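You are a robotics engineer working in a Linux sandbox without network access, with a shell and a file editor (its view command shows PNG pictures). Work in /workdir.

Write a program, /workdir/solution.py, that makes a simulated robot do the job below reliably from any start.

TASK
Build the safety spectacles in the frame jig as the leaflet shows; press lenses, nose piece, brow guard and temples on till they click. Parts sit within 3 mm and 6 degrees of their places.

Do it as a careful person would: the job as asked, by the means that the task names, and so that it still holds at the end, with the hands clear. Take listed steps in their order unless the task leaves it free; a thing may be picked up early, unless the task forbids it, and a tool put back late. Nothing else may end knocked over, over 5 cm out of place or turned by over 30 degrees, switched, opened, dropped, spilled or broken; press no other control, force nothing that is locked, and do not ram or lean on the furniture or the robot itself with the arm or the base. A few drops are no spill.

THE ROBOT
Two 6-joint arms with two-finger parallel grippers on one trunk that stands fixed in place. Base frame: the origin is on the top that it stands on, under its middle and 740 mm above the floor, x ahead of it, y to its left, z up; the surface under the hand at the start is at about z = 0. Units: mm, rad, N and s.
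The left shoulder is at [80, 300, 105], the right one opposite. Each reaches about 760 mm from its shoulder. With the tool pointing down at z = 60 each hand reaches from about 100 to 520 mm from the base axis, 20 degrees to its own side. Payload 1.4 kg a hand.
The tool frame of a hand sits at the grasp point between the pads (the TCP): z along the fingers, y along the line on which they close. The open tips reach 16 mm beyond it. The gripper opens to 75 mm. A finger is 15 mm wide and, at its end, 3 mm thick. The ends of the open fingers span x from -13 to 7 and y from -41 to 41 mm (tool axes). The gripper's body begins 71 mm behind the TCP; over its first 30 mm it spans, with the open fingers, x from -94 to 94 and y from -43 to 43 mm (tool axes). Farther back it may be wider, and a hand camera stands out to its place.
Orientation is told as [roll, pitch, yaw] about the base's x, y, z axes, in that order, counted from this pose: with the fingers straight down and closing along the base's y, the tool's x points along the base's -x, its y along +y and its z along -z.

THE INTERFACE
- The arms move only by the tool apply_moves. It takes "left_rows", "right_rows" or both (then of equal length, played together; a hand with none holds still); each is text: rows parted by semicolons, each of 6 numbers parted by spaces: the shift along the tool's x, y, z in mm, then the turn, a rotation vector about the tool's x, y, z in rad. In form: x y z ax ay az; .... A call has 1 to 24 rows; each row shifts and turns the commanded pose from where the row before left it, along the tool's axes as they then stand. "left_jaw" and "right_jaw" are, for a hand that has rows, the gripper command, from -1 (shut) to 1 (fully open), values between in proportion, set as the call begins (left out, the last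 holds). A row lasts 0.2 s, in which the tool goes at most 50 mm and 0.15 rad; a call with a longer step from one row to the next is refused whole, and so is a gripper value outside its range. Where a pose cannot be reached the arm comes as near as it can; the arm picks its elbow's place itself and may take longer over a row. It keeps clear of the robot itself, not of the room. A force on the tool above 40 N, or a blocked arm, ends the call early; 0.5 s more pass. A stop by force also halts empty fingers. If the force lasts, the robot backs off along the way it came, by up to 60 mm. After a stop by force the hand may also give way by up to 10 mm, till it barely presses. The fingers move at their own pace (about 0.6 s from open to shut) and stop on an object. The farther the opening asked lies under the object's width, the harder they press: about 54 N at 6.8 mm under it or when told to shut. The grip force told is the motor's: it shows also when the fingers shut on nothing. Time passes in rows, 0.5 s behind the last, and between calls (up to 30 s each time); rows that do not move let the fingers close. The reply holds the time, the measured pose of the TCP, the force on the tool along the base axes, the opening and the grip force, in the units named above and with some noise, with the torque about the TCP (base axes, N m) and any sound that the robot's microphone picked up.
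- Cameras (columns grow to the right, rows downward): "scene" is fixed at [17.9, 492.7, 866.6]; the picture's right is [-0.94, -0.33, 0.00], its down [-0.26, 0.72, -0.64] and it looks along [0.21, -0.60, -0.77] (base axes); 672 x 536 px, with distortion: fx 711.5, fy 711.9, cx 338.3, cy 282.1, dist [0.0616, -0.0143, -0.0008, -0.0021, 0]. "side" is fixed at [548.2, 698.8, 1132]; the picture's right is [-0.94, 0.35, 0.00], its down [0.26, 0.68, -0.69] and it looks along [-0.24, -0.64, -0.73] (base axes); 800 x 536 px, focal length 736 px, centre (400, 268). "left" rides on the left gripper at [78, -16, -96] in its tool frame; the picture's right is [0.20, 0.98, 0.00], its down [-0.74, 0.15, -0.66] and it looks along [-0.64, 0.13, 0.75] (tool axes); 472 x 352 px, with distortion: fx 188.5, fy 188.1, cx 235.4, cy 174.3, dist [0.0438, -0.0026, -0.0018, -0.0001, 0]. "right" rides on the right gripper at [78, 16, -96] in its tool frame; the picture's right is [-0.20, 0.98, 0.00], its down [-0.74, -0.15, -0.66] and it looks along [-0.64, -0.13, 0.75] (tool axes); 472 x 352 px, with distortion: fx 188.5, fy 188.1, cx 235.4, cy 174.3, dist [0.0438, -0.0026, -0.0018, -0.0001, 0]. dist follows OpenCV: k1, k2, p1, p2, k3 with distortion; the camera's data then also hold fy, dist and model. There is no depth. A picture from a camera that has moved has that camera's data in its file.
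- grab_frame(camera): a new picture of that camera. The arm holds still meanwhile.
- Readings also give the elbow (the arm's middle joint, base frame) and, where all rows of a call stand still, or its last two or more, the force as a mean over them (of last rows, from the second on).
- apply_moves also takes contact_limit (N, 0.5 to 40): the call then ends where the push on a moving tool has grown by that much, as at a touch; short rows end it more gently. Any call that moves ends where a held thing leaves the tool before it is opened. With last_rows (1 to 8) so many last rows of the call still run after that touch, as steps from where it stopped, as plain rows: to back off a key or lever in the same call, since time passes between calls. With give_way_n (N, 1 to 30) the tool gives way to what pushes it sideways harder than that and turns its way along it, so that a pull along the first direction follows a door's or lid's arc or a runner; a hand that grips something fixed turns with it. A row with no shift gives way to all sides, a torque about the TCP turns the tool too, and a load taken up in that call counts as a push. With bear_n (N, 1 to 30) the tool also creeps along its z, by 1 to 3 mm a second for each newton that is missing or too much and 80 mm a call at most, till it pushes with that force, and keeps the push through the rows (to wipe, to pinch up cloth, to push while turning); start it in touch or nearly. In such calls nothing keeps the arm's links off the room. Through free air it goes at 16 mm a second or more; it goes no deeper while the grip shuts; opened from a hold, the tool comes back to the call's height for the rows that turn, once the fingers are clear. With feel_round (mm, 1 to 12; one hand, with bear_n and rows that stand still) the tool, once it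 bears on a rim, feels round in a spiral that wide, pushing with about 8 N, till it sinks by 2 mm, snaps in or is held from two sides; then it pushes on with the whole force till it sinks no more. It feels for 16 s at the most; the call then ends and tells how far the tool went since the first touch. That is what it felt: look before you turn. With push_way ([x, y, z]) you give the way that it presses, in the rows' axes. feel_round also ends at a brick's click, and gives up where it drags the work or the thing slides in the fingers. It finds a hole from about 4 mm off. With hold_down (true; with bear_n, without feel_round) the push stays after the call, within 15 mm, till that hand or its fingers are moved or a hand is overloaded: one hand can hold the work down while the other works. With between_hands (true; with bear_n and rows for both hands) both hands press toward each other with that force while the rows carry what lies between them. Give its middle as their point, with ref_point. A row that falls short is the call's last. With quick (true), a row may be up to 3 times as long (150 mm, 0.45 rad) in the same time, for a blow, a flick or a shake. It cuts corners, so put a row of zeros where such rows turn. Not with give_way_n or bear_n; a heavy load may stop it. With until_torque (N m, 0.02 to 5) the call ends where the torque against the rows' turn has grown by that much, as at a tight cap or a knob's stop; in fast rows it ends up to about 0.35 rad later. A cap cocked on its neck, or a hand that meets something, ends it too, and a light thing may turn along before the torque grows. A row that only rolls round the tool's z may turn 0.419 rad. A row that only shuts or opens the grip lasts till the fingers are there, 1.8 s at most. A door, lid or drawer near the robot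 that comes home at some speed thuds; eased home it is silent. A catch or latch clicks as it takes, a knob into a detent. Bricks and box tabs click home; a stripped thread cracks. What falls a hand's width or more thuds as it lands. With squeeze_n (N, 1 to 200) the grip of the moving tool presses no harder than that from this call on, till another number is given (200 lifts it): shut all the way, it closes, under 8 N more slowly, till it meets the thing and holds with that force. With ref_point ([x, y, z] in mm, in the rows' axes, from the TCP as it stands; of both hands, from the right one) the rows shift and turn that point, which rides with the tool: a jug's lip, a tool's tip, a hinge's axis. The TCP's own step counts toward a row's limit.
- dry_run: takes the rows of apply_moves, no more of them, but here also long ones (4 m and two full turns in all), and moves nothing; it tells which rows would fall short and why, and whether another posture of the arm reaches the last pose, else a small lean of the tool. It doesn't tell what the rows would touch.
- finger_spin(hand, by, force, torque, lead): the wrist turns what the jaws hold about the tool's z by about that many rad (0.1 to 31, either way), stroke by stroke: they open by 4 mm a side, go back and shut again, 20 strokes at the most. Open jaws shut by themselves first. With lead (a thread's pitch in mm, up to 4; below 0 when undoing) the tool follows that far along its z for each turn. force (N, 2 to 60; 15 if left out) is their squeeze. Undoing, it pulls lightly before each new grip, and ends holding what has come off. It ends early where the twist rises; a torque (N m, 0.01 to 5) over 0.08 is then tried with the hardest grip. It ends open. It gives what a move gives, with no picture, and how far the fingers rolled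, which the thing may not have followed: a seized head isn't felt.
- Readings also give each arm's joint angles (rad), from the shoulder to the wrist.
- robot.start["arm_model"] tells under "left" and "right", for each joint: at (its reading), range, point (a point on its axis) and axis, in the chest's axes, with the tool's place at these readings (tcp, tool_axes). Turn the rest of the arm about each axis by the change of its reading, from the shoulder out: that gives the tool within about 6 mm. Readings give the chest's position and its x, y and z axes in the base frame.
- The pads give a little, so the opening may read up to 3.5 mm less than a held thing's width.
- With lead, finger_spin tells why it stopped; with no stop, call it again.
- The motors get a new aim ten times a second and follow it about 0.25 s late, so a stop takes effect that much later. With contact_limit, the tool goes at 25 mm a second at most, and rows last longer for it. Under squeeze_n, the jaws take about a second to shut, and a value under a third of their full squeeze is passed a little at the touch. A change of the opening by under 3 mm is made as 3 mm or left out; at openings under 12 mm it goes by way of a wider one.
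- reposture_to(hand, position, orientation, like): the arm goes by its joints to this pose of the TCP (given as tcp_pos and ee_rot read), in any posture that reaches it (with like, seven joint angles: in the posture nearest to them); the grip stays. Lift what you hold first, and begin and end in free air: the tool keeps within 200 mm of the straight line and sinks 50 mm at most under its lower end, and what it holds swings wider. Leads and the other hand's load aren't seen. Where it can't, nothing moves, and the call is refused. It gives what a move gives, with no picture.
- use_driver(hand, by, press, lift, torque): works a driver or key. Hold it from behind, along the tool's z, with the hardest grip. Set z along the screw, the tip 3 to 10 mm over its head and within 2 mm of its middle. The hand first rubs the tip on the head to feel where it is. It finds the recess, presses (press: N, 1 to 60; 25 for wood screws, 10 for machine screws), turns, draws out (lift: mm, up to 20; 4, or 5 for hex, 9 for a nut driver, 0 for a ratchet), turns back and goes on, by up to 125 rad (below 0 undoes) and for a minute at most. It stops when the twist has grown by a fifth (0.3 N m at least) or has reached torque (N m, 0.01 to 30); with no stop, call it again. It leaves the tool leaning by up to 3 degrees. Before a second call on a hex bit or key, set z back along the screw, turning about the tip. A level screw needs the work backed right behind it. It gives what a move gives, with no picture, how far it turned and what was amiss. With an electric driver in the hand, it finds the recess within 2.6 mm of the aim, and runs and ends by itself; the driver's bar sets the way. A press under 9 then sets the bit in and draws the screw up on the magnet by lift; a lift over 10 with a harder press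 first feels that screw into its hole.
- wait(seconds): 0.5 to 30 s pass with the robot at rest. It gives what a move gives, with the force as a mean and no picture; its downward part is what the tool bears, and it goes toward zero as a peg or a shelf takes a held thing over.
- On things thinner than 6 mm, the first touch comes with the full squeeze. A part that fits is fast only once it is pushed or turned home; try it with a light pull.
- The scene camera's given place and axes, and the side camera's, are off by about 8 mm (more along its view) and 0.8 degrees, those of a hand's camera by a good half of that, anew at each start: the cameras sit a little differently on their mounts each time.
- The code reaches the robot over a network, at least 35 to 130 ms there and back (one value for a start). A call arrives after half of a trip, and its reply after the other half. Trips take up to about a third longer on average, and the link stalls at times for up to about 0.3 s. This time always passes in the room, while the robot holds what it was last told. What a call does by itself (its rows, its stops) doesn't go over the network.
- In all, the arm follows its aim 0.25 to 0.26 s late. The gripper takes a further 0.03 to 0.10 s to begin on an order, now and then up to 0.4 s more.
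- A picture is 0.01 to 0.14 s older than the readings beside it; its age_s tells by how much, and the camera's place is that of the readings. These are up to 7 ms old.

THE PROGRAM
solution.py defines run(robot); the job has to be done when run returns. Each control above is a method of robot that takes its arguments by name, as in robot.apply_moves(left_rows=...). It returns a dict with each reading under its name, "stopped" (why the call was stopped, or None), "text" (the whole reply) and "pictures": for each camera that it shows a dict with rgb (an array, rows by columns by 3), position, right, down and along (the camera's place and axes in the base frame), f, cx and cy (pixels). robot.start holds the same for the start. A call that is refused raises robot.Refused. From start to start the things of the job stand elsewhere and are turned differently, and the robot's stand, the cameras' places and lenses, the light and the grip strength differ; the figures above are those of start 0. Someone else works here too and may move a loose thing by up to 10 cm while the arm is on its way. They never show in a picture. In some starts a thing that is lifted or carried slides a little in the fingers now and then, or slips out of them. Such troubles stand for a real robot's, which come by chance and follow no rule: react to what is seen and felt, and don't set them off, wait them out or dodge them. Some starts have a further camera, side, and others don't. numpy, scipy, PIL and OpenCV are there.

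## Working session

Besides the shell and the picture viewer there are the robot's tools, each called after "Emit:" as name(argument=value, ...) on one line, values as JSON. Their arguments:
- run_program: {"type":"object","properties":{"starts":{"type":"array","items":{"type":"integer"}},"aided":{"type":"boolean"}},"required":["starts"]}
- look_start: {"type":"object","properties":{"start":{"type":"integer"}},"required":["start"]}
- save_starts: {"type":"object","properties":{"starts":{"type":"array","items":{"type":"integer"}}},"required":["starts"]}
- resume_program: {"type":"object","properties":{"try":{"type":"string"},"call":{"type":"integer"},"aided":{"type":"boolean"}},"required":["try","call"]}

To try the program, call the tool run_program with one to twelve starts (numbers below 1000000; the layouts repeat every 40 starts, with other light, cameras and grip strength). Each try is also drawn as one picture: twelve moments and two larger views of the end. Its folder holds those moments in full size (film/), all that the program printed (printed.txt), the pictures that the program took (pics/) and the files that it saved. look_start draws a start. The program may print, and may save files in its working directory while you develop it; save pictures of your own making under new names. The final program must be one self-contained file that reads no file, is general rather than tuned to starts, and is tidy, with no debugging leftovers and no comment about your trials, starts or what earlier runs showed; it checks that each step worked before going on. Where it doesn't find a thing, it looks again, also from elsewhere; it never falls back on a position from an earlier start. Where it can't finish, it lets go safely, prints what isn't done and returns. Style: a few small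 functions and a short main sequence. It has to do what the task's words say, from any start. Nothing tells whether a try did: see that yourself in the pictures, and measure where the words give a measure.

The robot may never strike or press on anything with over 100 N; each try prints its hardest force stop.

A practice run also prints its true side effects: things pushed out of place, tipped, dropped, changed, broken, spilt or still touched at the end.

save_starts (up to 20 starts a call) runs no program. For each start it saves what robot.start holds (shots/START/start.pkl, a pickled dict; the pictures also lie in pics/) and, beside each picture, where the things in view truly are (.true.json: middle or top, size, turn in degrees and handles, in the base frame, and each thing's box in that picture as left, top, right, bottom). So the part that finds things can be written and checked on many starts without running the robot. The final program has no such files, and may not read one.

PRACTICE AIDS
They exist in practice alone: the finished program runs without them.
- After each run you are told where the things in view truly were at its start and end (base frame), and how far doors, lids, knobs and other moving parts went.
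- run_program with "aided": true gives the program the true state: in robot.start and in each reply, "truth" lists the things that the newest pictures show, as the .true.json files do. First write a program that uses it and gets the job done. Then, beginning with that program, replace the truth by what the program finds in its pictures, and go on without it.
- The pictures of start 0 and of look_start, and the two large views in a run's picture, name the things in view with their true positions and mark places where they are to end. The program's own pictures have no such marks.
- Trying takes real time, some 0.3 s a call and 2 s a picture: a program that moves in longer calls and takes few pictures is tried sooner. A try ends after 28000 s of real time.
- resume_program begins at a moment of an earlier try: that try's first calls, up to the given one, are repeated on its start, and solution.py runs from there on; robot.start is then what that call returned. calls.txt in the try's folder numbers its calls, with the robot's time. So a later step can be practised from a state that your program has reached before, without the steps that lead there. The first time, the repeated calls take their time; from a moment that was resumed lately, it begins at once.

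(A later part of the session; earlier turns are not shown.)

```bash
cd /workdir; cat src/f_look.py
```

```text
# ---------------------------------------------------------------- looking

def hidden(bench, view, without=None):
    """What the robot and the fitted parts cover in a view, but for one part or one arm's fingers."""
    things = [(part.shape.solids, part.place) for part in bench.parts if part.fitted and part is not without]
    things += [(BASES + MAST * int(view.camera[2, 3] > 600), np.eye(4))]
    balls = []
    for arm in (bench.right, bench.left):
        things.append((finger_solids(arm.opening()) * (arm is not without) + palm_solids(arm.opening()), arm.tool()))
        things += [(arm.load.shape.solids, arm.tool() @ arm.held)] if arm.load and arm.load is not without else []
        (centres,), radii = arm.body(arm.angles(), 0)
        balls += zip(carry(inv(view.camera), centres[:21]), radii)
    mask = view.mask(things)
    for centre, radius in balls:
        if centre[2] > 3 * radius:
            size = FINE * view.focal[0] * radius / centre[2]
            cv2.circle(mask, view.spots(centre[None])[0].astype(int), int(size), 1, -1)
    return mask


def viewpoints(bench, arm, point, distance, toward=(0, 0, -1), spread=0.35):
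    """Clear joint angles from which the hand's camera sees a point over the fingers, in about the direction toward."""
    ray = np.array([-0.3, -0.06 * np.sign(arm.eye[1, 3]), 0.95])
    back = inv(pose(Rotation.align_vectors([ray], [(0, 0, 1)])[0].as_matrix(), arm.eye[:3, 3] + distance * ray))
    along = pose(Rotation.align_vectors([toward], [(0, 0.01, 1)])[0].as_matrix(), point)
    leans = sorted(bench.dice.normal(0, spread, (300, 2)), key=norm)
    angles, room = arm.solve([along @ twist(turn(z=bench.dice.uniform(0, 360)), np.r_[0, 0, 0, lean, 0]) @ back
                              for lean in leans])
    angles = angles[room > 0.08][:80]
    return angles[bench.room(arm, angles, arm.opening()) > 15] if len(angles) else angles


def look_at(bench, arm, point, distance, toward=(0, 0, -1), spread=0.35, unlike=()):
    """A view of a point from about so far, if possible from elsewhere than the views in unlike."""
    for wider in (1, 1.15, 1.3, 1.6):
        options = viewpoints(bench, arm, point, distance * wider, toward, spread * wider ** 2)
        if len(options):
            costs = norm(options - arm.angles(), axis=1) + np.arange(len(options)) / 8
            for view in unlike:
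                costs -= np.minimum(norm((arm.chain(options)[0] @ arm.eye - view.camera)[:, :3, 3], axis=1), 100) / 6
            bench.travel(arm, options[np.argmin(costs)])
            return arm.look()
    raise NoWay("no clear place to look from")


def find_eye(arm):
    """Learns where the camera truly sits from its picture of the open fingers."""
    view, opening = arm.look(), arm.opening()
    view.camera = arm.eye
    palm = view.mask([(palm_solids(opening), np.eye(4))])
    fit = fit_near(Shape(finger_solids(opening), GREY), view, palm, np.eye(4), doubt(6, 0.3), 5)
    print("eye", arm.side, fmt(fit.place), round(fit.quality, 2), fit.values[-1])  #D
    arm.eye = inv(fit.place) @ arm.eye if fit.quality > 0.7 else arm.eye
    return fit.quality > 0.7


def fixed_views(bench):
    """Views from the fixed cameras, set right by the frame once that is found."""
    for camera in sorted(set(bench.robot.start["pictures"]) - {"left", "right"}):
        picture = bench.robot.grab_frame(camera=camera)["pictures"][camera]
        view = View(picture, camera_pose(picture))
        if bench.frame is not None:
            fit = fit_near(FRAME, view, hidden(bench, view), bench.frame, doubt(15, 0.8), 15)
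            view.camera = bench.frame @ inv(fit.place) @ view.camera if fit.quality > 0.7 else view.camera
        yield view


def overviews(bench):
    """Views of the bench: from the fixed cameras, then from the right hand at one place after another."""
    yield from fixed_views(bench)
    for reach, bearing in product((260, 400, 170), (25, -15, 55, 5, -45, 40)):
        point = np.r_[bench.right.pivots[0, :2], 0] + carry(turn(z=bearing), (reach, 0, 0))
        with suppress(NoWay):
            yield look_at(bench, bench.right, point, 250)


def spot_frame(bench, view):
    fits = spot(view, hidden(bench, view), FRAME, UPRIGHT, lambda point: 100 < point[0] < 480 and abs(point[1]) < 500)
    return fits[0].place if fits and fits[0].quality > 0.6 and fits[0].misfit < 0.12 else None


def find_frame(bench):
    for view in overviews(bench):
        place = spot_frame(bench, view)
        if place is not None:
            bench.frame = flat(place)
            return
    raise Trouble("the frame is not to be seen")


def calibrate(bench, arm, count, distance):
    """Learns the errors of an arm's joint readings from views of the frame; the right arm also fixes its place."""
    seen, used, first = arm.seen, [arm.angles()] + [readings for readings, _ in arm.seen], flat(bench.frame)
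    scales = np.r_[[0.04] * 6, 2, 2, 2, [20, 20, 0.05] if arm is bench.right else [0.1, 0.1, 0.001]]

    def adopt(values):
        arm.bias, bench.frame = values[:6], twist(first, np.r_[values[9:11], 0, 0, 0, values[11]])
        arm.move_base(shift(*(arm.home - arm.tool(arm.zero + arm.bias) - arm.base)[:3, 3] + values[6:9]))

    def misses(shares):
        adopt(shares * scales)
        cameras = arm.chain([readings + arm.bias for readings, _ in seen])[0] @ arm.eye
        steps = gap(cameras @ np.array([local for _, local in seen]) @ shift(z=25), bench.frame @ shift(z=25))
        return np.r_[(steps * [1, 1, 1, 150, 100, 150]).ravel(), shares]

    for attempt in range(count + 8):
        options = viewpoints(bench, arm, carry(bench.frame, (0, 0, 25)), distance + 10 * attempt % 70, spread=0.45)
        if len(options):
            novelty = norm((options[:, None] - used) * [3, 2, 2, 2, 2, 1], axis=2).min(1)
            used.append(options[np.argmax(novelty) if seen else 0])
            bench.travel(arm, used[-1])
            view = arm.look()
            guess = bench.frame if len(seen) > 1 else spot_frame(bench, view)
            fit = fit_near(FRAME, view, hidden(bench, view), bench.frame if guess is None else guess, doubt(15, 5), 6)
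            print("cal", fmt(fit.place, bench.frame), round(fit.quality, 2), fit.counts, fit.values[-1].round(2))  #D
            if fit.quality > 0.7 and fit.counts[0] > 150:
                seen.append((view.readings, inv(view.camera) @ fit.place))
                result = least_squares(misses, np.zeros(12), loss="soft_l1").x
                adopt(result * scales)
        if len(seen) >= count:
            print("bias", arm.side, arm.bias * 1e3, arm.base[:3, 3], fmt(bench.frame), np.std(misses(result)[:-12].reshape(-1, 6), 0))  #D
            return
    raise Trouble("the frame is not to be seen from the hand")


def spot_part(bench, part, view, shunned=(), quality=0.45):
    """Fits of a part to what a view shows on the bench, away from shunned points."""
    def allowed(point):
        x, y, _ = carry(inv(bench.frame), point)
        return -340 < x < 330 and -290 < y < 205

    cover = hidden(bench, view, part)
    if part.shape.paint in (BLACK, NAVY_AND_ORANGE):
        cover |= view.mask([(FRAME.solids, bench.frame)])
    return [fit for fit in spot(view, cover, part.shape, part.ways_to_lie(), allowed)
            if fit.quality > quality and fit.misfit < 0.13
            and all(norm((carry(fit.place, part.shape.middle) - point)[:2]) > 25 for point in shunned)]


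def search(bench, parts, shunned=()):
    """Finds roughly where parts are."""
    bench.park(bench.right)
    for view in overviews(bench):
        for part in parts:
            taken = [twin.middle() for twin in bench.twins(part) if twin.place is not None]
            fits = spot_part(bench, part, view, [*shunned, *taken]) if part.place is None else []
            if fits:
                bench.note(part, fits[0].place)
                print("found", part.name, part.middle(), round(fits[0].quality, 2), round(fits[0].misfit, 3))  #D
        if all(part.place is not None for part in parts):
            return
    raise Trouble("not to be seen: " + ", ".join(part.name for part in parts if part.place is None))


def refit(bench, view, part, place, doubts):
    fit = fit_near(part.shape, view, hidden(bench, view, part), place, doubts, 2.5)
    print("  refit", bench.robot.n, part.name, fit.values[:6] * DEG, round(fit.quality, 2), fit.counts, fit.values[-1].round(2))  #D
    snap(bench, [view], part, fit.place)  #D
    return fit


def fit_loose(bench, part, view, guesses):
    """The fit of a part to a view and a second one from elsewhere; it lies flat unless it plainly leans."""
    cover = hidden(bench, view, part)
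    second = look_at(bench, bench.right, carry(guesses[0], part.shape.middle), 150, spread=0.5, unlike=[view])
    second_cover = hidden(bench, second, part)

    def fitted(guess, doubts, starts):
        sights = [Sight(part.shape, view, cover, partial(twist, guess)),
                  Sight(part.shape, second, second_cover, lambda values: twist(twist(guess, values), values[6:]))]
        return best_fit(sights, np.r_[doubts, doubt(1, 0.5)], starts)

    ray = view.camera[:3, 3] - guesses[0][:3, 3]
    leans = [(0, 0), (0.4, 0), (-0.4, 0), (0, 0.4), (0, -0.4)][:5 if part.shape is NOSE else 1]
    lying = [fitted(part.settled(guess), doubt([8, 8, 1.5], [1, 1, 15]), [()]) for guess in guesses]
    leaning = [fitted(guess, doubt(10, 30), [np.r_[ray / ray[2] * up, lean] for lean, up in product(leans, (0, 7))])
               for guess in guesses]
    leaning = [fit for fit in leaning if carry(fit.place, part.shape.points)[:, 2].min() > -3]
    fit = max(lying + leaning, key=lambda fit: fit.score * (1.15 if fit in lying else 1))
    print("  loose", bench.robot.n, part.name, carry(fit.place, part.shape.middle), fit.place[2, :3], fit.qualities, [round(f.score) for f in lying], [round(f.score) for f in leaning])  #D
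    snap(bench, [view, second], part, fit.place)  #D
    return fit


def close_look(bench, part, kind, view):
    """The fit of a kind of part to a view of where the part should be, or None."""
    fits = [fit for fit in spot_part(bench, kind, view, quality=0.3)
            if norm(carry(fit.place, kind.shape.middle) - part.middle()) < (35 if part.stands() else 150)]
    print("locate", kind.name, " ".join(f"{f.quality:.2f}/{f.misfit:.3f}/{f.counts[0]}" for f in fits))  #D
    if fits:
        fit = (refit(bench, view, kind, kind.settled(fits[0].place), doubt([5, 5, 1.5], [1, 1, 5])) if part.stands()
               else fit_loose(bench, kind, view, [fit.place for fit in fits[:3]]))
        return fit if fit.qualities.mean() > 0.55 else None


def locate(bench, part):
    """Finds from close by just how a part lies; where it is not, searches again."""
    shunned, views = [], []
    for _ in range(12):
        if part.place is None:
            search(bench, [part], shunned)
        side = part.place[:3, 0] * np.sign(part.place[1, 0]) * (part.stands() and part.entry > 8)
        try:
            views.append(look_at(bench, bench.right, part.middle(), 150, (0, 0, -1) - 0.7 * side, unlike=views))
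        except NoWay:
            shunned, views, part.place = shunned + [part.middle()], [], None
            continue
        kinds = [part] + [twin for twin in bench.twins(part)
                          if twin.shape is not part.shape and not (twin.handled or part.handled)]
        fits = {kind: close_look(bench, part, kind, views[-1]) for kind in kinds}
        kind = max(kinds, key=lambda kind: fits[kind].score if fits[kind] else 0)
        if kind is not part:
            part.place, views = kind.place, []
        if fits[kind]:
            bench.note(kind, fits[kind].place)
            if kind is part:
                return
        elif len(views) > 2 and part.stands():
            part.handled, views = True, []
        elif len(views) > 1 and not part.stands():
            shunned, views, part.place = shunned + [part.middle()], [], None
    raise Trouble(f"the {part.name} is not to be seen from close by")


FIRM, IN_HAND, SLID = doubt(0.6, 0.5), doubt([2, 0.7, 2], [0.7, 2, 0.7]), doubt([6, 0.7, 6], [0.7, 15, 0.7])


def slid(held, step):
    """The pose in the tool of a part that has slid about the fingertips."""
    return twist(TIPS, step) @ inv(TIPS) @ held


def sight_frame(bench, view):
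    """Notes how the frame lies as the right hand has it before it."""
    fit = fit_near(FRAME, view, hidden(bench, view), flat(bench.frame), doubt([3, 3, 1.5], [0.5, 0.5, 1]), 2.5)
    print("  frame", bench.robot.n, fmt(fit.place), fit.qualities, fit.counts, fit.values[6:])  #D
    if fit.quality < 0.45:
        snap(bench, [view], None, bench.frame, "lost")  #D
        raise Trouble("the frame is not in its place")
    bench.frame = fit.place
    for part in bench.parts:
        part.place = bench.frame @ part.seat if part.fitted else part.place


def sight_load(bench, view, touching=False):
    """Notes how the part sits in the right hand. Its touch on the peg or rim tells the depth that a picture doesn't."""
    part, held = bench.right.load, bench.right.held
    cover = hidden(bench, view, part)
    sights = [Sight(shape, view, cover, lambda values: view.tool @ slid(held, values))
              for shape in (*part.shape.labels, part.shape)]

    def felt(values):
        feet = carry(inv(bench.frame @ part.seat) @ sights[0].where(values), part.feet)
        return (feet[:, 2].min() - part.entry) / 0.3 * touching

    fit = Fit(sights, FIRM * ([2.5, 1, 2.5, 1, 1, 1] if touching else 1), (2, 2, 2), felt=felt)
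    if fit.quality < 0.7:
        starts = [(x, 0, z, 0, tilt, 0) for x, z, tilt in product((-4, 0, 4), (0, 4), (-0.25, 0, 0.25))]
        moved = best_fit(sights, SLID, starts, felt=felt)
        print("   moved?", moved.values[:6] * DEG, moved.qualities, moved.counts)  #D
        fit = moved if moved.quality > max(1.5 * fit.quality, 0.45) else fit
    bench.right.held = slid(held, fit.values)
    print("  load", bench.robot.n, "touch" * bool(touching), fit.values[:6] * DEG, fit.qualities, fit.counts, fit.values[6:], "off", fmt(fit.place, bench.frame @ part.seat))  #D
    snap(bench, [view], part, fit.place, "touch" * bool(touching))  #D


def feel_eye(bench):
    """Learns how far the right fingertips are from their camera by touching the frame's brow with them."""
    arm, brow = bench.right, shift(47, 20, FRAME_TOP) @ turn(z=90) @ DOWN
    arm.jaws(0)
    bench.travel(arm, arm.hover(bench.frame @ brow @ inv(TIPS), TIPS, 20))
    arm.nudge(arm.hover(bench.frame @ brow @ inv(TIPS), TIPS, 12))
    sight_frame(bench, arm.look())
    arm.line_up(TIPS, bench.frame @ brow, 1)
    found = arm.feel(TIPS, FRAME_TOP + 3, FRAME_TOP - 9)
    view = arm.look()
    arm.rise(40)
    bench.open(arm, 75)
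    if not found:
        raise Trouble("the frame is not to be felt")
    sight_frame(bench, view)
    local = inv(bench.frame) @ view.tool
    ray = (TIPS - arm.eye)[:3, 3]
    arm.eye = shift(*ray * ((local @ lowest_tip(local))[2, 3] - FRAME_TOP) / (local[2, :3] @ ray)) @ arm.eye
    print("felt eye", fmt(local @ TIPS)[:3], local[2, :3])  #D


def sight_hands(bench, part, giver, mm, degrees):
    """Learns from both hands' cameras how a part sits in the giver's hand and how the hands stand to each other."""
    right, left, held = bench.right, bench.left, giver.held
    views, tips = {arm: arm.look() for arm in (right, left)}, left.tool() @ TIPS

    def error(values):
        return twist(tips, values[6:]) @ inv(tips)

    def seen(owner, looker, local):
        """Where the camera of one hand, taken to be where it is read, sees what rides with either hand."""
        def where(values):
            moves = {right: np.eye(4), left: error(values)}
            return inv(moves[looker]) @ moves[owner] @ views[owner].tool @ local(values)
        return where

    sights = [Sight(part.shape, view, hidden(bench, view, part), seen(giver, arm, partial(slid, held)))
              for arm, view in views.items()]
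    sights += [Sight(Shape(finger_solids(arm.opening()), GREY, 2.5), views[other], hidden(bench, views[other], arm),
                     seen(arm, other, lambda values: np.eye(4))) for arm, other in ((right, left), (left, right))]
    fit = best_fit(sights, np.r_[IN_HAND, doubt(mm, degrees)], [np.r_[0, 0, 0, 0, 0, 0, step] for step in around(mm)])
    print("  hands", bench.robot.n, "slid", fit.values[:6] * DEG, "left", fit.values[6:12] * DEG, fit.qualities, fit.counts)  #D
    if fit.qualities[:2].min() < 0.4:
        raise Trouble(f"the {part.name} is not as expected in the hand")
    giver.held = slid(held, fit.values)
    left.move_base(error(fit.values))
    views[left].camera = error(fit.values) @ views[left].camera  #D
    snap(bench, views.values(), part, giver.tool() @ giver.held, "hands")  #D
```

```bash
cd /workdir; cat src/g_job.py
```

```text
# ---------------------------------------------------------------- taking parts

def usable(bench, arm, part, place, grips, lift, slack):
    """The cost of each grip in which the arm can hold the part at a place and lift it; inf where it can't."""
    costs = np.full(len(grips), np.inf)
    tools = place @ np.array([grip.tool for grip in grips])
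    steep = np.flatnonzero(tools[:, 2, 2] < -0.3)
    if len(steep):
        (low, room), (high, high_room) = arm.solve(tools[steep]), arm.solve(shift(z=lift) @ tools[steep])
        for k, start, end, spare in zip(steep, low, high, np.minimum(room, high_room)):
            clear = spare > 0.05 and bench.room(arm, np.linspace(start, end, 3), grips[k].width + slack, part).min()
            if clear > 0.5:
                costs[k] = grips[k].cost + np.arccos(min(-tools[k, 2, 2], 1)) * 5 + 0.1 / spare + 5 / clear
    return costs


def seat_costs(bench, part, grips):
    place = bench.frame @ part.seat @ shift(z=min(part.entry, 2))
    costs = usable(bench, bench.right, part, place, grips, part.entry + 14, 4)
    return np.where([grip.cost < ROUGH for grip in grips], costs, np.inf)


def table_costs(bench, part, place, grips):
    return usable(bench, bench.right, part, place, grips, 25, 10)


def widest(bench, arm, angles, width, part):
    """The widest opening about a part that the things around leave room for."""
    return width + next((slack for slack in (40, 28, 18, 12) if bench.room(arm, [angles], width + slack, part)[0] > 3), 8)


def close_on(arm, part, place, grip):
    held = inv(arm.tool()) @ place
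    arm.jaws(0, part.squeeze)
    print("  closed", arm.robot.n, arm.side, arm.opening(), "miss", fmt(inv(held), grip.tool))  #D
    if not 0.4 * grip.width < arm.opening() < grip.width + 3:
        arm.jaws(grip.width + 14)
        arm.glide(arm.tool() @ shift(z=-25))
        raise Trouble(f"the fingers missed the {part.name}")
    squared = slid(held, -gap(held @ grip.tool @ TIPS, TIPS) * [0, 1, 0, 1, 0, 1])
    arm.load, arm.grip, arm.held = part, grip._replace(width=arm.opening()), squared


def look_again(bench, part, depth):
    """Corrects a part's place from where the right hand is; its height is known within depth."""
    fit = refit(bench, bench.right.look(), part, part.place, doubt([3, 3, depth], [0.7, 0.7, 2]))
    if fit.quality < 0.4 or apart(fit.place, part.place)[0] > 10:
        raise Trouble(f"the {part.name} is not where it was")
    part.place = fit.place


def feel_top(arm, part, grip):
    """Corrects the height of a thin part by touching its middle with the shut fingertips."""
    tool, opening = part.place @ grip.tool, arm.opening()
    top, tip = part.middle() + UP * part.crown / 2, lowest_tip(tool)
    arm.jaws(0)
    arm.glide(arm.tool(arm.hover(shift(*top - (tool @ tip)[:3, 3]) @ tool, tip, 8)))
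    found = arm.feel(tip, top[2] + 1, top[2] - 8)
    rise = arm.level(tip) + FLEX - top[2]
    print("  top", arm.robot.n, found, round(rise, 2))  #D
    arm.land(tip, top[2] + rise + 10)
    arm.jaws(opening)
    if not found:
        raise Trouble(f"the {part.name} is not to be felt")
    part.place = shift(z=rise) @ part.place


def pick(bench, part, grip):
    """Takes a part up from where it lies."""
    arm, thin = bench.right, part.shape.high[2] < 8
    bench.open(arm, widest(bench, arm, arm.reach(part.place @ grip.tool), grip.width, part))
    bench.travel(arm, arm.hover(part.place @ grip.tool, TIPS, 25))
    look_again(bench, part, 1)
    if thin:
        feel_top(arm, part, grip)
    arm.nudge(arm.hover(part.place @ grip.tool, TIPS, 11))
    look_again(bench, part, 0.1 if thin else 1)
    tips = part.place @ grip.tool @ TIPS
    arm.line_up(TIPS, tips, 0.7)
    arm.settle(TIPS, tips[2, 3])
    place, part.handled = part.place, True
    close_on(arm, part, place, grip)
    part.place = None
    arm.rise(25)


def let_go(bench, arm):
    part, arm.load = arm.load, None
    arm.jaws(widest(bench, arm, arm.angles(), arm.opening(), part))


def put_down(bench, part, place):
    arm = bench.right
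    bench.travel(arm, arm.reach(shift(z=25) @ place @ inv(arm.held)))
    arm.glide(arm.tool(arm.hover(place @ inv(arm.held), arm.held, 8)))
    arm.feel(arm.held, place[2, 3], place[2, 3] - 10)
    part.place = part.settled(arm.tool() @ arm.held)
    let_go(bench, arm)
    arm.rise(25)


def spare_place(bench, part, grip, rest, wanted):
    """A pose on free table where the right hand can set the part down and a wanted grip gets at it, or None."""
    base, dice, options = np.r_[bench.right.pivots[0, :2], 0], bench.dice, []
    blocks = [box for box in bench.blocks(part) if box[1][:2].min() < 1000]
    for _ in range(300):
        point = base + carry(turn(z=dice.uniform(-50, 75)), (dice.uniform(200, 400), 0, 0))
        place = shift(*point) @ turn(z=dice.uniform(0, 360)) @ rest
        if len(options) < 5 and clearance(blocks, carry(place, part.shape.points[::10])) > 30:
            cost = table_costs(bench, part, shift(z=1) @ place, [grip])[0]
            cost += 2 * table_costs(bench, part, place, wanted).min() if cost < np.inf else 0
            options += [(cost, place)] if cost < np.inf else []
    return min(options, key=lambda option: option[0])[1] if options else None


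MEETING = np.array([270, -60, 150])


def between_hands(held, width, grips):
    """How far a hand that takes a part in each of the grips stays from the hand that holds it."""
    points, radii = hand_balls(width + 12)
    giving = points[None], radii
    tools = held @ np.array([grip.tool for grip in grips])
    room = np.zeros(len(grips))
    for each in {grip.width for grip in grips}:
        alike, (points, radii) = np.array([grip.width == each for grip in grips]), hand_balls(each + 24)
        room[alike] = np.min([between_bodies((carry(tools[alike] @ shift(z=-back), points), radii), giving)
                              for back in (0, 20)], 0)
    return room


def meeting(bench, part, giver, held, width, grip):
    """The giver's joint angles at which the other hand can best take the part in a grip, or None."""
    taker, dice = bench.other(giver), bench.dice
    places = np.array([pose(axes, MEETING + dice.uniform([-30, -20, -20], [50, 80, 40]))
                       for axes in Rotation.random(4000, random_state=dice).as_matrix()])
    for arm, tool in ((giver, inv(held)), (taker, grip.tool)):
        places = places[(places @ tool)[:, :3, 2] @ np.r_[(MEETING - arm.pivots[0])[:2] / 500, -0.7] > 0.3]
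    if len(places):
        (giving, a), (taking, b) = giver.solve(places @ inv(held)), taker.solve(places @ grip.tool)
        waiting, c = taker.solve(places @ grip.tool @ shift(z=-35))
        spare = np.min([a, b, c, giver.solve(places @ inv(held) @ shift(z=-35))[1]], 0)
        for k in [k for k in np.argsort(-spare) if spare[k] > 0.15][:30]:
            bare = giver.body(giving[k], width + 12, loaded=False)
            if (bench.room(taker, [taking[k], waiting[k]], grip.width + 24, part, bare).min() > 3
                    and bench.room(giver, [giving[k]], width, part, taker.body(bench.parking(taker), 0, False))[0] > 10):
                return giving[k]
    return None


def next_grip(bench, part, giver, given, wanted, need):
    """A grip, so many mm clear of the given one, in which the other hand can take over on the way to a wanted grip."""
    grips = wanted if giver is bench.left else part.grips[::len(part.grips) // 600 + 1]
    rooms = between_hands(inv(given.tool), given.width, grips)
    costs = [grip.cost + 40 / room + bench.dice.uniform(0, 2) if room > need else np.inf
             for grip, room in zip(grips, rooms)]
    for grip in [grips[k] for k in np.argsort(costs) if costs[k] < np.inf][:4 if need > 3 and grips is wanted else 40]:
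        if ((grips is wanted or next_grip(bench, part, bench.left, grip, wanted, 8))
                and meeting(bench, part, giver, inv(given.tool), given.width, grip) is not None):
            return grip
    return None


def hand_over(bench, part, giver, wanted):
    taker = bench.other(giver)
    grip = next_grip(bench, part, giver, giver.grip._replace(tool=inv(giver.held)), wanted, 3)
    angles = meeting(bench, part, giver, giver.held, giver.opening(), grip) if grip else None
    if angles is None:
        raise Trouble(f"no way to pass the {part.name} from hand to hand")
    print("  pass", taker.side, (grip.tool @ TIPS)[:3, 3], "z", grip.tool[:3, 2], "x", grip.tool[:3, 0], between_hands(giver.held, giver.opening(), [grip]))  #D
    bench.travel(giver, angles)
    bench.open(taker, grip.width + 24)
    bench.travel(taker, taker.reach(giver.tool() @ giver.held @ grip.tool @ shift(z=-35)))
    for back, mm in ((14, 6), (0, 2), (0, 1.5)):
        sight_hands(bench, part, giver, mm, mm / 4)
        taker.glide(giver.tool() @ giver.held @ grip.tool @ shift(z=-back), 5)
    close_on(taker, part, giver.tool() @ giver.held, grip)
    let_go(bench, giver)
    giver.glide(giver.tool() @ shift(z=-35))
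    bench.park(giver)


def table_turn(bench, part, grip, wanted):
    """Where a squat part could be set down from a grip to be taken anew, or None."""
    return spare_place(bench, part, grip, part.rests[0], wanted) if part.shape.high[2] < 15 else None


def first_grip(bench, part, at_seat, wanted):
    """The best grip on the part as it lies: one that suits its seat, else one that leads on to a wanted grip."""
    here = table_costs(bench, part, part.place, part.grips)
    print(part.name, "grips", np.isfinite(here).sum(), np.isfinite(at_seat).sum(), "best", (here / 2 + at_seat).min(), at_seat.min())  #D
    if (here + at_seat).min() < np.inf:
        return part.grips[np.argmin(here / 2 + at_seat)]
    for grip in [part.grips[k] for k in np.argsort(here) if here[k] < np.inf][:12]:
        if table_turn(bench, part, grip, wanted) is not None or next_grip(bench, part, bench.right, grip, wanted, 8):
            return grip
    raise Trouble(f"no way to grip the {part.name}")


def fetch(bench, part):
    """Gets the part into the right hand in a grip that suits its seat."""
    right, at_seat = bench.right, seat_costs(bench, part, part.grips)
    wanted = [grip._replace(cost=cost) for grip, cost in zip(part.grips, at_seat) if cost < at_seat.min() + 2]
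    for _ in range(10 * bool(wanted)):
        if bench.left.load:
            hand_over(bench, part, bench.left, wanted)
        elif not right.load:
            locate(bench, part)
            pick(bench, part, first_grip(bench, part, at_seat, wanted))
        elif seat_costs(bench, part, [right.grip])[0] < np.inf:
            return
        elif (place := table_turn(bench, part, right.grip._replace(tool=inv(right.held)), wanted)) is not None:
            put_down(bench, part, place)
        else:
            hand_over(bench, part, right, wanted)
    raise Trouble(f"no grip on the {part.name} that suits its seat")


# ---------------------------------------------------------------- fitting parts

def offset(bench, part):
    """How far the held part is beside its seat, and how high its feet are over it."""
    local = inv(bench.frame @ part.seat) @ bench.right.tool() @ bench.right.held
    return local[:2, 3], carry(local, part.feet)[:, 2]


def likeliest(misses):
    """Where the way into the seat most likely is, after landings that missed it."""
    spots = np.array(list(product(np.linspace(-2, 2, 21), repeat=2)))
    chance = np.exp(-(spots ** 2).sum(1))
    for miss in misses:
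        chance *= 1 - 0.8 * np.exp(-1.5 * ((spots - miss) ** 2).sum(1))
    return spots[np.argmax(chance)]


def land_at(bench, part, aim, inward):
    """Lowers the held part at a spot beside its seat till it touches or has gone on, and looks at it there."""
    arm, clear = bench.right, UP + bench.frame[:3, :3] @ inward
    spot = part.seat @ shift(*aim, part.entry)
    arm.nudge(arm.hover(bench.frame @ spot @ shift(*inward) @ inv(arm.held), arm.held, 7), clear=clear)
    view = arm.look()
    sight_frame(bench, view)
    sight_load(bench, view)
    goal = bench.frame @ spot
    arm.line_up(arm.held, goal, 0.25, clear)
    arm.feel(arm.held, goal[2, 3] - 1, goal[2, 3] - 7)
    state(bench, part, f"landed {aim}")  #D
    view = arm.look()
    sight_frame(bench, view)
    return view


def landings(bench, part):
    """Lowers the held part onto its peg or rim again and again, and yields whenever it has gone on.

    On short pegs it is first set down beside the hole, to learn how high their tops are.
    """
    arm, misses = bench.right, []
    inward = np.array([-np.sign(part.seat[0, 3]), 0, 0]) * (part.shape is TEMPLE)
    above = part.seat @ shift(*8 * inward + UP * (part.entry + 18))
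    bench.travel(arm, arm.reach(bench.frame @ above @ inv(arm.held)))
    view = arm.look()
    sight_frame(bench, view)
    sight_load(bench, view)
    for attempt in range(12):
        probing = attempt == 0 and 0 < part.sink < 3
        view = land_at(bench, part, (2.7, 0) if probing else likeliest(misses), inward)
        sunk = part.entry - offset(bench, part)[1].max()
        touching = -6 < sunk < 3 and (probing or sunk < part.sink or not part.sink)
        sight_load(bench, view, touching)
        beside, heights = offset(bench, part)
        if (norm(beside) < 0.9 and heights.max() < part.entry + 1.5 if not part.sink
                else not touching and sunk > part.sink and norm(beside) < 3):
            yield
        elif part.sink:
            misses.append(beside)
        if sunk > 5:
            arm.rise(part.entry + 6 - offset(bench, part)[1].min(), 4)
        else:
            arm.land(arm.held, (bench.frame @ part.seat)[2, 3] + part.entry + 8)
    raise Trouble(f"the {part.name} does not find its seat")


def press(bench, part, rider):
    """Presses harder and harder till the part clicks, and once more. Tells whether it has stayed in."""
    arm, clicks, start = bench.right, bench.right.clicks, bench.right.angles()
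    for force in (7, 13, 18, 22, 26, 30, 34):
        clicked = arm.clicks > clicks
        arm.push(start, rider, force)
        state(bench, part, force, rider)  #D
        if clicked or (arm.tool(start) @ rider - arm.tool() @ rider)[2, 3] > 16:
            break
    arm.push(start, rider, 2)
    return arm.clicks > clicks


def press_crown(bench, part):
    """Presses a part that lies in its seat with the shut fingertips."""
    arm = bench.right
    tool, tip = arm.tool(), lowest_tip(arm.tool())
    crown = part.seat @ shift(z=part.crown + 2)
    arm.jaws(0)
    arm.glide(arm.tool(arm.hover(pose(tool[:3, :3], (bench.frame @ crown)[:3, 3]) @ inv(tip), tip, 10)))
    sight_frame(bench, arm.look())
    goal = pose(tool[:3, :3], (bench.frame @ crown)[:3, 3])
    arm.line_up(tip, goal, 0.6)
    clicked = arm.feel(tip, goal[2, 3] + 1, goal[2, 3] - 6) and press(bench, part, tip)
    arm.rise(20)
    return clicked


def slide_down(bench, part):
    """Takes a part down the hinge's tongue. Tells whether it is home."""
    arm = bench.right
    arm.glide(bench.frame @ part.seat @ shift(z=-1) @ inv(arm.held), 2.5)
    state(bench, part, "down")  #D
    if part.clicks:
        return press(bench, part, arm.held)
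    arm.feel(arm.held, arm.level(arm.held) - 2, (bench.frame @ part.seat)[2, 3] - 5)
    view = arm.look()
    sight_frame(bench, view)
    sight_load(bench, view)
    return abs(offset(bench, part)[1].max()) < 3


def withdraw(bench, part):
    """Lets go of a part in its seat and draws the fingers off, watching that the frame does not come along."""
    arm = bench.right
    let_go(bench, arm)
    part.place, part.fitted, start = bench.frame @ part.seat, True, arm.tool()
    for aside in (0, 8, 16):
        with suppress(Trouble):
            arm.glide(shift(z=4) @ start @ shift(z=-18), 6)
            view = arm.look()
            sight_frame(bench, view)
            return view
        arm.glide(start, 4)
        arm.glide(shift(*bench.frame[:3, 0] * np.sign((inv(bench.frame) @ start)[0, 3]) * 8) @ start, 4)
        start = arm.tool()
    raise Trouble("the frame is not in its place")


def fit(bench, part):
    """Puts the held part on its seat and presses it home."""
    for _ in landings(bench, part):
        if part.crown or slide_down(bench, part):
            break
    view = withdraw(bench, part)
    snap(bench, [view], part, part.place, "off")  #D
    if part.crown and not (press_crown(bench, part) or press_crown(bench, part)):
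        part.fitted, part.place = False, part.place @ shift(z=2)
        raise Trouble(f"the {part.name} does not click")
    print("FITTED", part.name, bench.robot.n)  #D


# ---------------------------------------------------------------- the job

def learn_hands(bench):
    """Lifts the hands clear and finds where their cameras sit."""
    for arm in (bench.right, bench.left):
        arm.glide(shift(z=50) @ arm.tool() @ turn(y=-12), 30)
        arm.resync()
        for _ in range(4):
            if find_eye(arm):
                break
            arm.glide(shift(x=-30, z=10) @ arm.tool() @ turn(y=-8, z=20), 30)
    bench.park(bench.left)


def learn_right_arm(bench):
    find_frame(bench)
    calibrate(bench, bench.right, 5, 175)
    feel_eye(bench)
    calibrate(bench, bench.right, 8, 175)


def survey(bench):
    """Finds all parts, the tall ones from close by."""
    search(bench, bench.parts[6:] + bench.parts[:6])
    bench.unseen = []
    for part in bench.parts[6:]:
        locate(bench, part)


def learn_left_arm(bench):
    bench.park(bench.right)
    calibrate(bench, bench.left, 5, 230)
    bench.park(bench.left)


def mount(bench, part):
    fetch(bench, part)
    fit(bench, part)


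def back_off(bench):
    """Lifts the hands off whatever they were at."""
    for arm in (bench.right, bench.left):
        if not bench.other(arm).load or not arm.load:
            with suppress(Trouble):
                arm.rise(20 * (arm.tool()[2, 3] < 110))


def insist(bench, step, *arguments):
    """Does a step, and after a trouble backs off and does it again."""
    for left in range(5, -1, -1):
        try:
            return step(bench, *arguments)
        except Trouble as trouble:
            print(f"Trouble: {trouble}.")
            print("TROUBLE", bench.robot.n)  #D
            back_off(bench)
            if not left:
                raise


def run(robot):
    bench = Bench(robot)
    for step in (learn_hands, learn_right_arm, survey, learn_left_arm):
        insist(bench, step)
    for part in bench.parts:
        checkpoint(bench, part)  #D
        insist(bench, mount, part)
    bench.park(bench.right)
```

```bash
cd /workdir; for f in harness build resume L ed calls q sn tt sl; do echo "=== $f"; cat dev/$f.py; done; ls runs | tail -20; ls runs/022_start1 | head -30; nproc
```

```text
=== harness
import pickle, time, traceback
np.set_printoptions(precision=2,suppress=True,linewidth=170)
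LOG=[]; DEG=np.array([1,1,1,57.3,57.3,57.3])
class Rec:
    def __init__(s,robot): s._r=robot; s.start=robot.start; s.Refused=robot.Refused; s.truth={}; s.n=0; s.see(robot.start)
    def see(s,rep):
        for t in rep.get('truth') or []: s.truth[t['name']+(str(round(t['centre'][0]/30)) if t['name'] in('click temple',) else '')]=t
    def __getattr__(s,k):
        def call(**kw):
            rep=getattr(s._r,k)(**kw); s.see(rep); s.n+=1; s.last=rep
            LOG.append(dict(kind=k,n=s.n,kw=kw,rep=rep)); return rep
        return call
def note(tag,**kw): LOG.append(dict(kind='note',tag=tag,**kw))
def fmt(T,ref=np.eye(4)): return gap(inv(ref)@T,np.eye(4))*[1,1,1,57.3,57.3,57.3]
def snap(b,views,part,place,tag=''):
    note('snap',views=[dict(camera=v.camera,rgb=v.rgb.clip(0,255).astype(np.uint8),f=v.focal[0],fy=v.focal[1],cx=v.centre[0],cy=v.centre[1],dist=v.lens) for v in views],n=b.robot.n,part=part and part.name,place=place,frame=b.frame,
         hands=[(a.opening(),a.tool()) for a in (b.right,b.left)],label=tag)
def state(b,part,tag,rider=None):
    R=b.right; rider=R.held if rider is None else rider; print('    ',tag,b.robot.n,fmt(R.tool()@rider,b.frame@part.seat)[:3 if rider is not R.held else 6],'F',R.reply['right_wrist_force'],'w',R.opening())
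_run=globals().get('run')
def run(robot):
    r=Rec(robot); LOG.append(dict(kind='start',rep=robot.start)); t=time.process_time()
    try: globals().get('main',_run)(r)
    except Exception: print(traceback.format_exc()[-1500:])
    finally: pickle.dump(LOG,open('log.pkl','wb')); print('cpu %.0f s, %d pics'%(time.process_time()-t,sum(e['kind']=='grab_frame' for e in LOG)),r.n,'calls, fitted',sum(x.startswith('FITTED') for x in DBG)); open('dbg.txt','w').write(''.join(DBG))
ARMKEYS='pivots axes home bias base lags mount eye aim clicks held shortfall'.split()
def checkpoint(b,part):
    print('==',part.name,'call',b.robot.n,'t',b.right.reply['time_s'])
    note('state',n=b.robot.n,part=part.name,state=pickle.dumps(dict(arms=[{k:getattr(a,k) for k in ARMKEYS}|dict(load=a.load and a.load.name,grip=a.grip and tuple(a.grip),zero=a.zero) for a in(b.right,b.left)],frame=b.frame,
        parts=[(p.place,p.fitted,p.handled) for p in b.parts],stands={p.name:s for p,s in b.stands.items()},pics={c:{k:v for k,v in p.items() if k!='rgb'} for c,p in b.robot.start['pictures'].items()})))
def restore(robot,blob):
    S=pickle.loads(blob); robot.start=dict(robot.start,pictures=S['pics']); b=Bench(robot); P={p.name:p for p in b.parts}
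    for a,s in zip((b.right,b.left),S['arms']): a.__dict__.update(s); a.load=P.get(a.load); a.grip=a.grip and Grip(*a.grip)
    for p,s in zip(b.parts,S['parts']): p.place,p.fitted,p.handled=s
    b.frame=S['frame']; b.stands={P[k]:v for k,v in S['stands'].items()}; b.unseen=[]; return b
import builtins, io
DBG=[]; MAXT=3
def print(*a,**k):
    o=io.StringIO(); builtins.print(*a,file=o); t=o.getvalue(); DBG.append(t)
    if t.startswith(('Troub','Traceb','cpu','Not done','Done')) or FAKE: builtins.print(t,end='')
    if t.startswith('TROUBLE') and sum(x.startswith('TROUBLE') for x in DBG)>=MAXT: raise RuntimeError('too many troubles')
FAKE=False
=== build
import sys,glob,re
src=''.join(open(f).read() for f in sorted(glob.glob('src/*.py')))
if sys.argv[1:]==['final']:
    src='\n'.join(l for l in src.split('\n') if not l.endswith('#D'))
else:
    src+='\n'+open('dev/harness.py').read()+''.join(open(f'dev/{a}.py').read() for a in sys.argv[1:])
open('solution.py','w').write(src)
=== resume
"""python dev/resume.py RUN START PART [extra..] -> solution.py that goes on from that checkpoint"""
from L import *
L=log(int(sys.argv[1]),int(sys.argv[2])); e=[e for e in notes(L,'state') if e['part']==sys.argv[3]][0]
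os.system('python dev/build.py '+' '.join(sys.argv[4:]))
open('solution.py','a').write(f'''
def main(robot):
    b=restore(robot,{e['state']!r}); robot.n={e['n']}
    if 'experiment' in globals(): return experiment(b)
    for part in b.parts[[p.name for p in b.parts].index({e['part']!r}):]:
        checkpoint(b,part); insist(b,mount,part)
''')
print('resume at call',e['n'])
=== L
import sys,glob,pickle,re,os,json; sys.path.insert(0,'dev')
exec(''.join(open(f).read() for f in sorted(glob.glob('src/*.py'))))
from mont import mont
np.set_printoptions(precision=2,suppress=True,linewidth=170)
def log(run=None,start=None):
    g=sorted(glob.glob('runs/%s_*%s*/log.pkl'%('*' if run is None else '%03d'%run,'' if start is None else 'start%d'%start)))
    if start is not None: g=[x for x in g if re.search(r'start%d(\D|$)'%start,x)]
    return pickle.load(open(g[-1],'rb'))
class Still:
    def __init__(s,st): s.start=st
def notes(L,tag): return [e for e in L if e['kind']=='note' and e['tag']==tag]
def fmt(T,ref=np.eye(4)): return gap(inv(ref)@T,np.eye(4))*[1,1,1,57.3,57.3,57.3]
def fitsize(im,w,h): s=min(w/im.shape[1],h/im.shape[0]); return cv2.resize(im,None,fx=s,fy=s,interpolation=cv2.INTER_AREA if s<1 else cv2.INTER_CUBIC)
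def sview(e,k=0): p=e['views'][k]; v=View(p,p['camera']); v.tool=e['hands'][0][1]; return v
def scover(e,v,extra=[]): return v.mask([(finger_solids(w)+palm_solids(w),T) for w,T in e['hands']]+extra)
def fshow(fit,k=0,z=4,W=380):
    s=fit.sights[k]; v=s.view; pts,nor,ed,cl=fit.matches[k]; pl=s.where(fit.values); c=v.project(carry(pl,[s.shape.face.middle]))[0]
    if len(pts): c=(v.project(carry(pl,pts)).min(0)+v.project(carry(pl,pts)).max(0))/2
    M=np.array([[z,0,W/2-z*c[0]],[0,z,W/2-z*c[1]]]); im=cv2.warpAffine(v.rgb.clip(0,255).astype(np.uint8)[...,::-1],M,(W,W),flags=cv2.INTER_CUBIC); im=(255*(im/255.)**.7).astype(np.uint8)
    for u,m,c_ in zip(v.project(carry(pl,pts)),fit.misses()[k],cl):
        x,y=np.round(M@[*u,1]).astype(int); cv2.rectangle(im,(x,y),(x+1,y+1),(0,255,0) if abs(m)<.8 and c_>.08 else (0,0,255) if c_>.08 else (255,0,255),-1)
    return im
=== ed
def sub(f,a,b,c=1):
    f='/workdir/src/'+f+'.py' if '/' not in f else f
    s=open(f).read(); assert s.count(a)>=1,(f,a); assert c==0 or s.count(a)==1,('many',f,a); open(f,'w').write(s.replace(a,b))
def between(f,a,b,new):
    """replace from marker a up to (not including) marker b; b=None -> to the end"""
    f='/workdir/src/'+f+'.py' if '/' not in f else f
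    s=open(f).read(); i=s.index(a); j=len(s) if b is None else s.index(b,i+1); open(f,'w').write(s[:i]+new+s[j:])
=== calls
"""per-call tips level, joints, force: RUN START n0 n1"""
from L import *
L=log(int(sys.argv[1]),int(sys.argv[2])); n0,n1=map(int,sys.argv[3:5]); h=sys.argv[5] if len(sys.argv)>5 else 'right'
S=[pickle.loads(e['state']) for e in notes(L,'state')]; b=Bench(Still(L[0]['rep'])); R=getattr(b,h)
if S: R.__dict__.update(S[0]['arms'][h=='left'])
for e in L:
    if e['kind']=='apply_moves' and n0<=e['n']<=n1 and h+'_rows' in e['kw']:
        r=R.reply=e['rep']; T=R.tool(); print(e['n'],len(e['kw'][h+'_rows'].split(';')),(T@TIPS)[:3,3].round(1),((R.angles()-R.bias)*1e3).round(0),r[h+'_wrist_force'],r[h+'_gripper_width'],r.get('heard') or '',r['stopped'] or '')
=== q
from L import *
L=log(22,1); N={e['n']:e for e in notes(L,'snap')}; ims=[];lab=[]; PP=all_parts()
STOPS=[block(31,45,-34,-25.3,8,26.8)]; STOPS+=mirrored(STOPS)
for n in [n for n in N if n>440 and N[n]['part'] in('right shield','brow guard') and N[n]['hands'][0][0]<12 and norm(N[n]['place'][:2,3]-N[n]['frame'][:2,3])<90 and len(N[n]['views'])==1][:24]:
    e=N[n]; v=sview(e); k=[p.name for p in PP].index(e['part']); F=e['frame']; things=[(p.shape.solids,F@p.seat) for p in PP[:k]]
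    base=[(PP[k].shape.solids,e['place'])]; G=flat(F)
    S=[Sight(FRAME,v,scover(e,v,things+base+[(STOPS,F)]),partial(twist,G))]; D=[doubt([3,3,1.5],[.5,.5,1])]
    for j,p in enumerate(PP[:k]):
        cov=scover(e,v,base+[t for i,t in enumerate(things) if i>max(j,1)])
        S.append(Sight((*p.shape.labels,p.shape)[0],v,cov,lambda x,j=j,p=p:twist(G,x)@shift(x[6+2*j],x[7+2*j])@p.seat)); D.append([.5,.5])
    f=best_fit(S,np.concatenate(D),around(2.5)); print(n,fmt(f.place),f.qualities,f.values[6:6+2*k],f.values[6+2*k:])
=== sn
"""montage of snaps: python dev/sn.py RUN START [zoom=Z] [n1 n2 ..|list]"""
from L import *
L=log(int(sys.argv[1]),int(sys.argv[2])); N=notes(L,'snap'); P={p.name:p for p in all_parts()}; ims=[]; lab=[]; A=sys.argv[3:]; z=2.5; W=380; bare='bare' in A
for a in A:
    if a.startswith('zoom='): z=float(a[5:])
if 'list' in A: print([(e['n'],e['part'],len(e['views']),e['label']) for e in N]); sys.exit()
want=[]
for a in A:
    if a[0].isdigit(): want+=list(range(int(a.split('-')[0]),int(a.split('-')[-1])+1))
for e in N:
    if e['n'] not in want: continue
    for p in e['views']:
        v=View(p,p['camera']); sh=P[e['part']].shape if e['part'] else FRAME; c=v.project(carry(e['place'],[sh.middle*[1,1,0 if e['part'] else 1]+[0,0,5]]))[0]
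        M=np.array([[z,0,W/2-z*c[0]],[0,z,W/2-z*c[1]]]); im=cv2.warpAffine(p['rgb'][...,::-1],M,(W,W),flags=cv2.INTER_CUBIC); im=(255*(im/255.)**.7).astype(np.uint8)
        hid=v.mask([(finger_solids(w),T) for w,T in e['hands']]); w,T=e['hands'][0]
        for s_,pl,col,h in((sh,e['place'],(0,0,255),hid),(Shape(FRAME.solids+HINGE[1:2]+mirrored(HINGE[1:2])+JIG[2:]),e['frame'],(0,255,0),hid|v.mask([(sh.solids,e['place'])])),(Shape(finger_solids(w),spacing=3),T,(255,255,0),hid*0)):
            for u in ([] if bare else v.outline(s_,pl,h)[1]): x,y=np.round(M@[*u,1]).astype(int); cv2.rectangle(im,(x,y),(x+1,y),col,-1)
        ims.append(im); lab.append(f"{e['n']} {e['label']}")
mont(ims,min(4,len(ims)),'v/s.png',1,lab)
=== tt
"""truth of a thing relative to the frame through a run: RUN START name"""
from L import *
exec(open('dev/tr.py').read())
L=log(int(sys.argv[1]),int(sys.argv[2])); F=None; old=None
for e in L:
    if 'rep' in e:
        tr=e['rep'].get('truth') or []
        if any(t['name']=='frame front' for t in tr): F=true_frame(tr)
        if F is None: continue
        now=[(t['name'][:11],*np.round(carry(inv(F),t['centre']),1).tolist(),t.get('yaw'),t.get('tilt'),t.get('foot_top_z')) for t in tr if any(a in t['name'] for a in sys.argv[3:]) and norm(carry(inv(F),t['centre'])[:2])<90]
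        if now and now!=old: print(e.get('n'),*now,'F',F[:2,3],round(np.degrees(np.arctan2(F[1,0],F[0,0])))); old=now
=== sl
"""true pose of carried things in the tool: RUN START"""
from L import *
L=log(int(sys.argv[1]),int(sys.argv[2])); S=pickle.loads(notes(L,'state')[0]['state']); b=Bench(Still(L[0]['rep'])); R=b.right; R.__dict__.update(S['arms'][0]); old=None
for e in L:
    if e['kind']=='apply_moves' and 'right_rows' in e['kw']:
        r=R.reply=e['rep']
        if r['right_gripper_force']<3 or r['right_gripper_width']<.5: old=None; continue
        T=R.tool()
        for t in r.get('truth') or []:
            if 'centre' in t and any(k in t['name'] for k in('lens','nose','guard','shield','temple')) and 'board' not in t['name']:
                c=carry(inv(T@TIPS),t['centre'])
                if norm(c)<(40 if 'temple' in t['name'] or 'guard' in t['name'] else 24):
                    if old is None or old[0]!=t['name'] or norm(c-old[1])>1.5 or t.get('tilt')!=old[2]:
                        print(e['n'],t['name'],c.round(1),'w',r['right_gripper_width'],'tilt',t.get('tilt'),'tooltilt %.0f'%np.degrees(np.arccos(-T[2,2])),'z',t['centre'][2]); old=(t['name'],c,t.get('tilt'))
010_start7
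011_start0
012_start0
013_start0
013_start1
014_start0
015_start0
016_start1
016_start2
017_start0
017_start1
018_start1
019_start0
019_start1
020_start0
020_start1
021_start0
021_start1
022_start0
022_start1
calls.txt
dbg.txt
film
film.png
log.pkl
pics
printed.txt
solution.py
2
```

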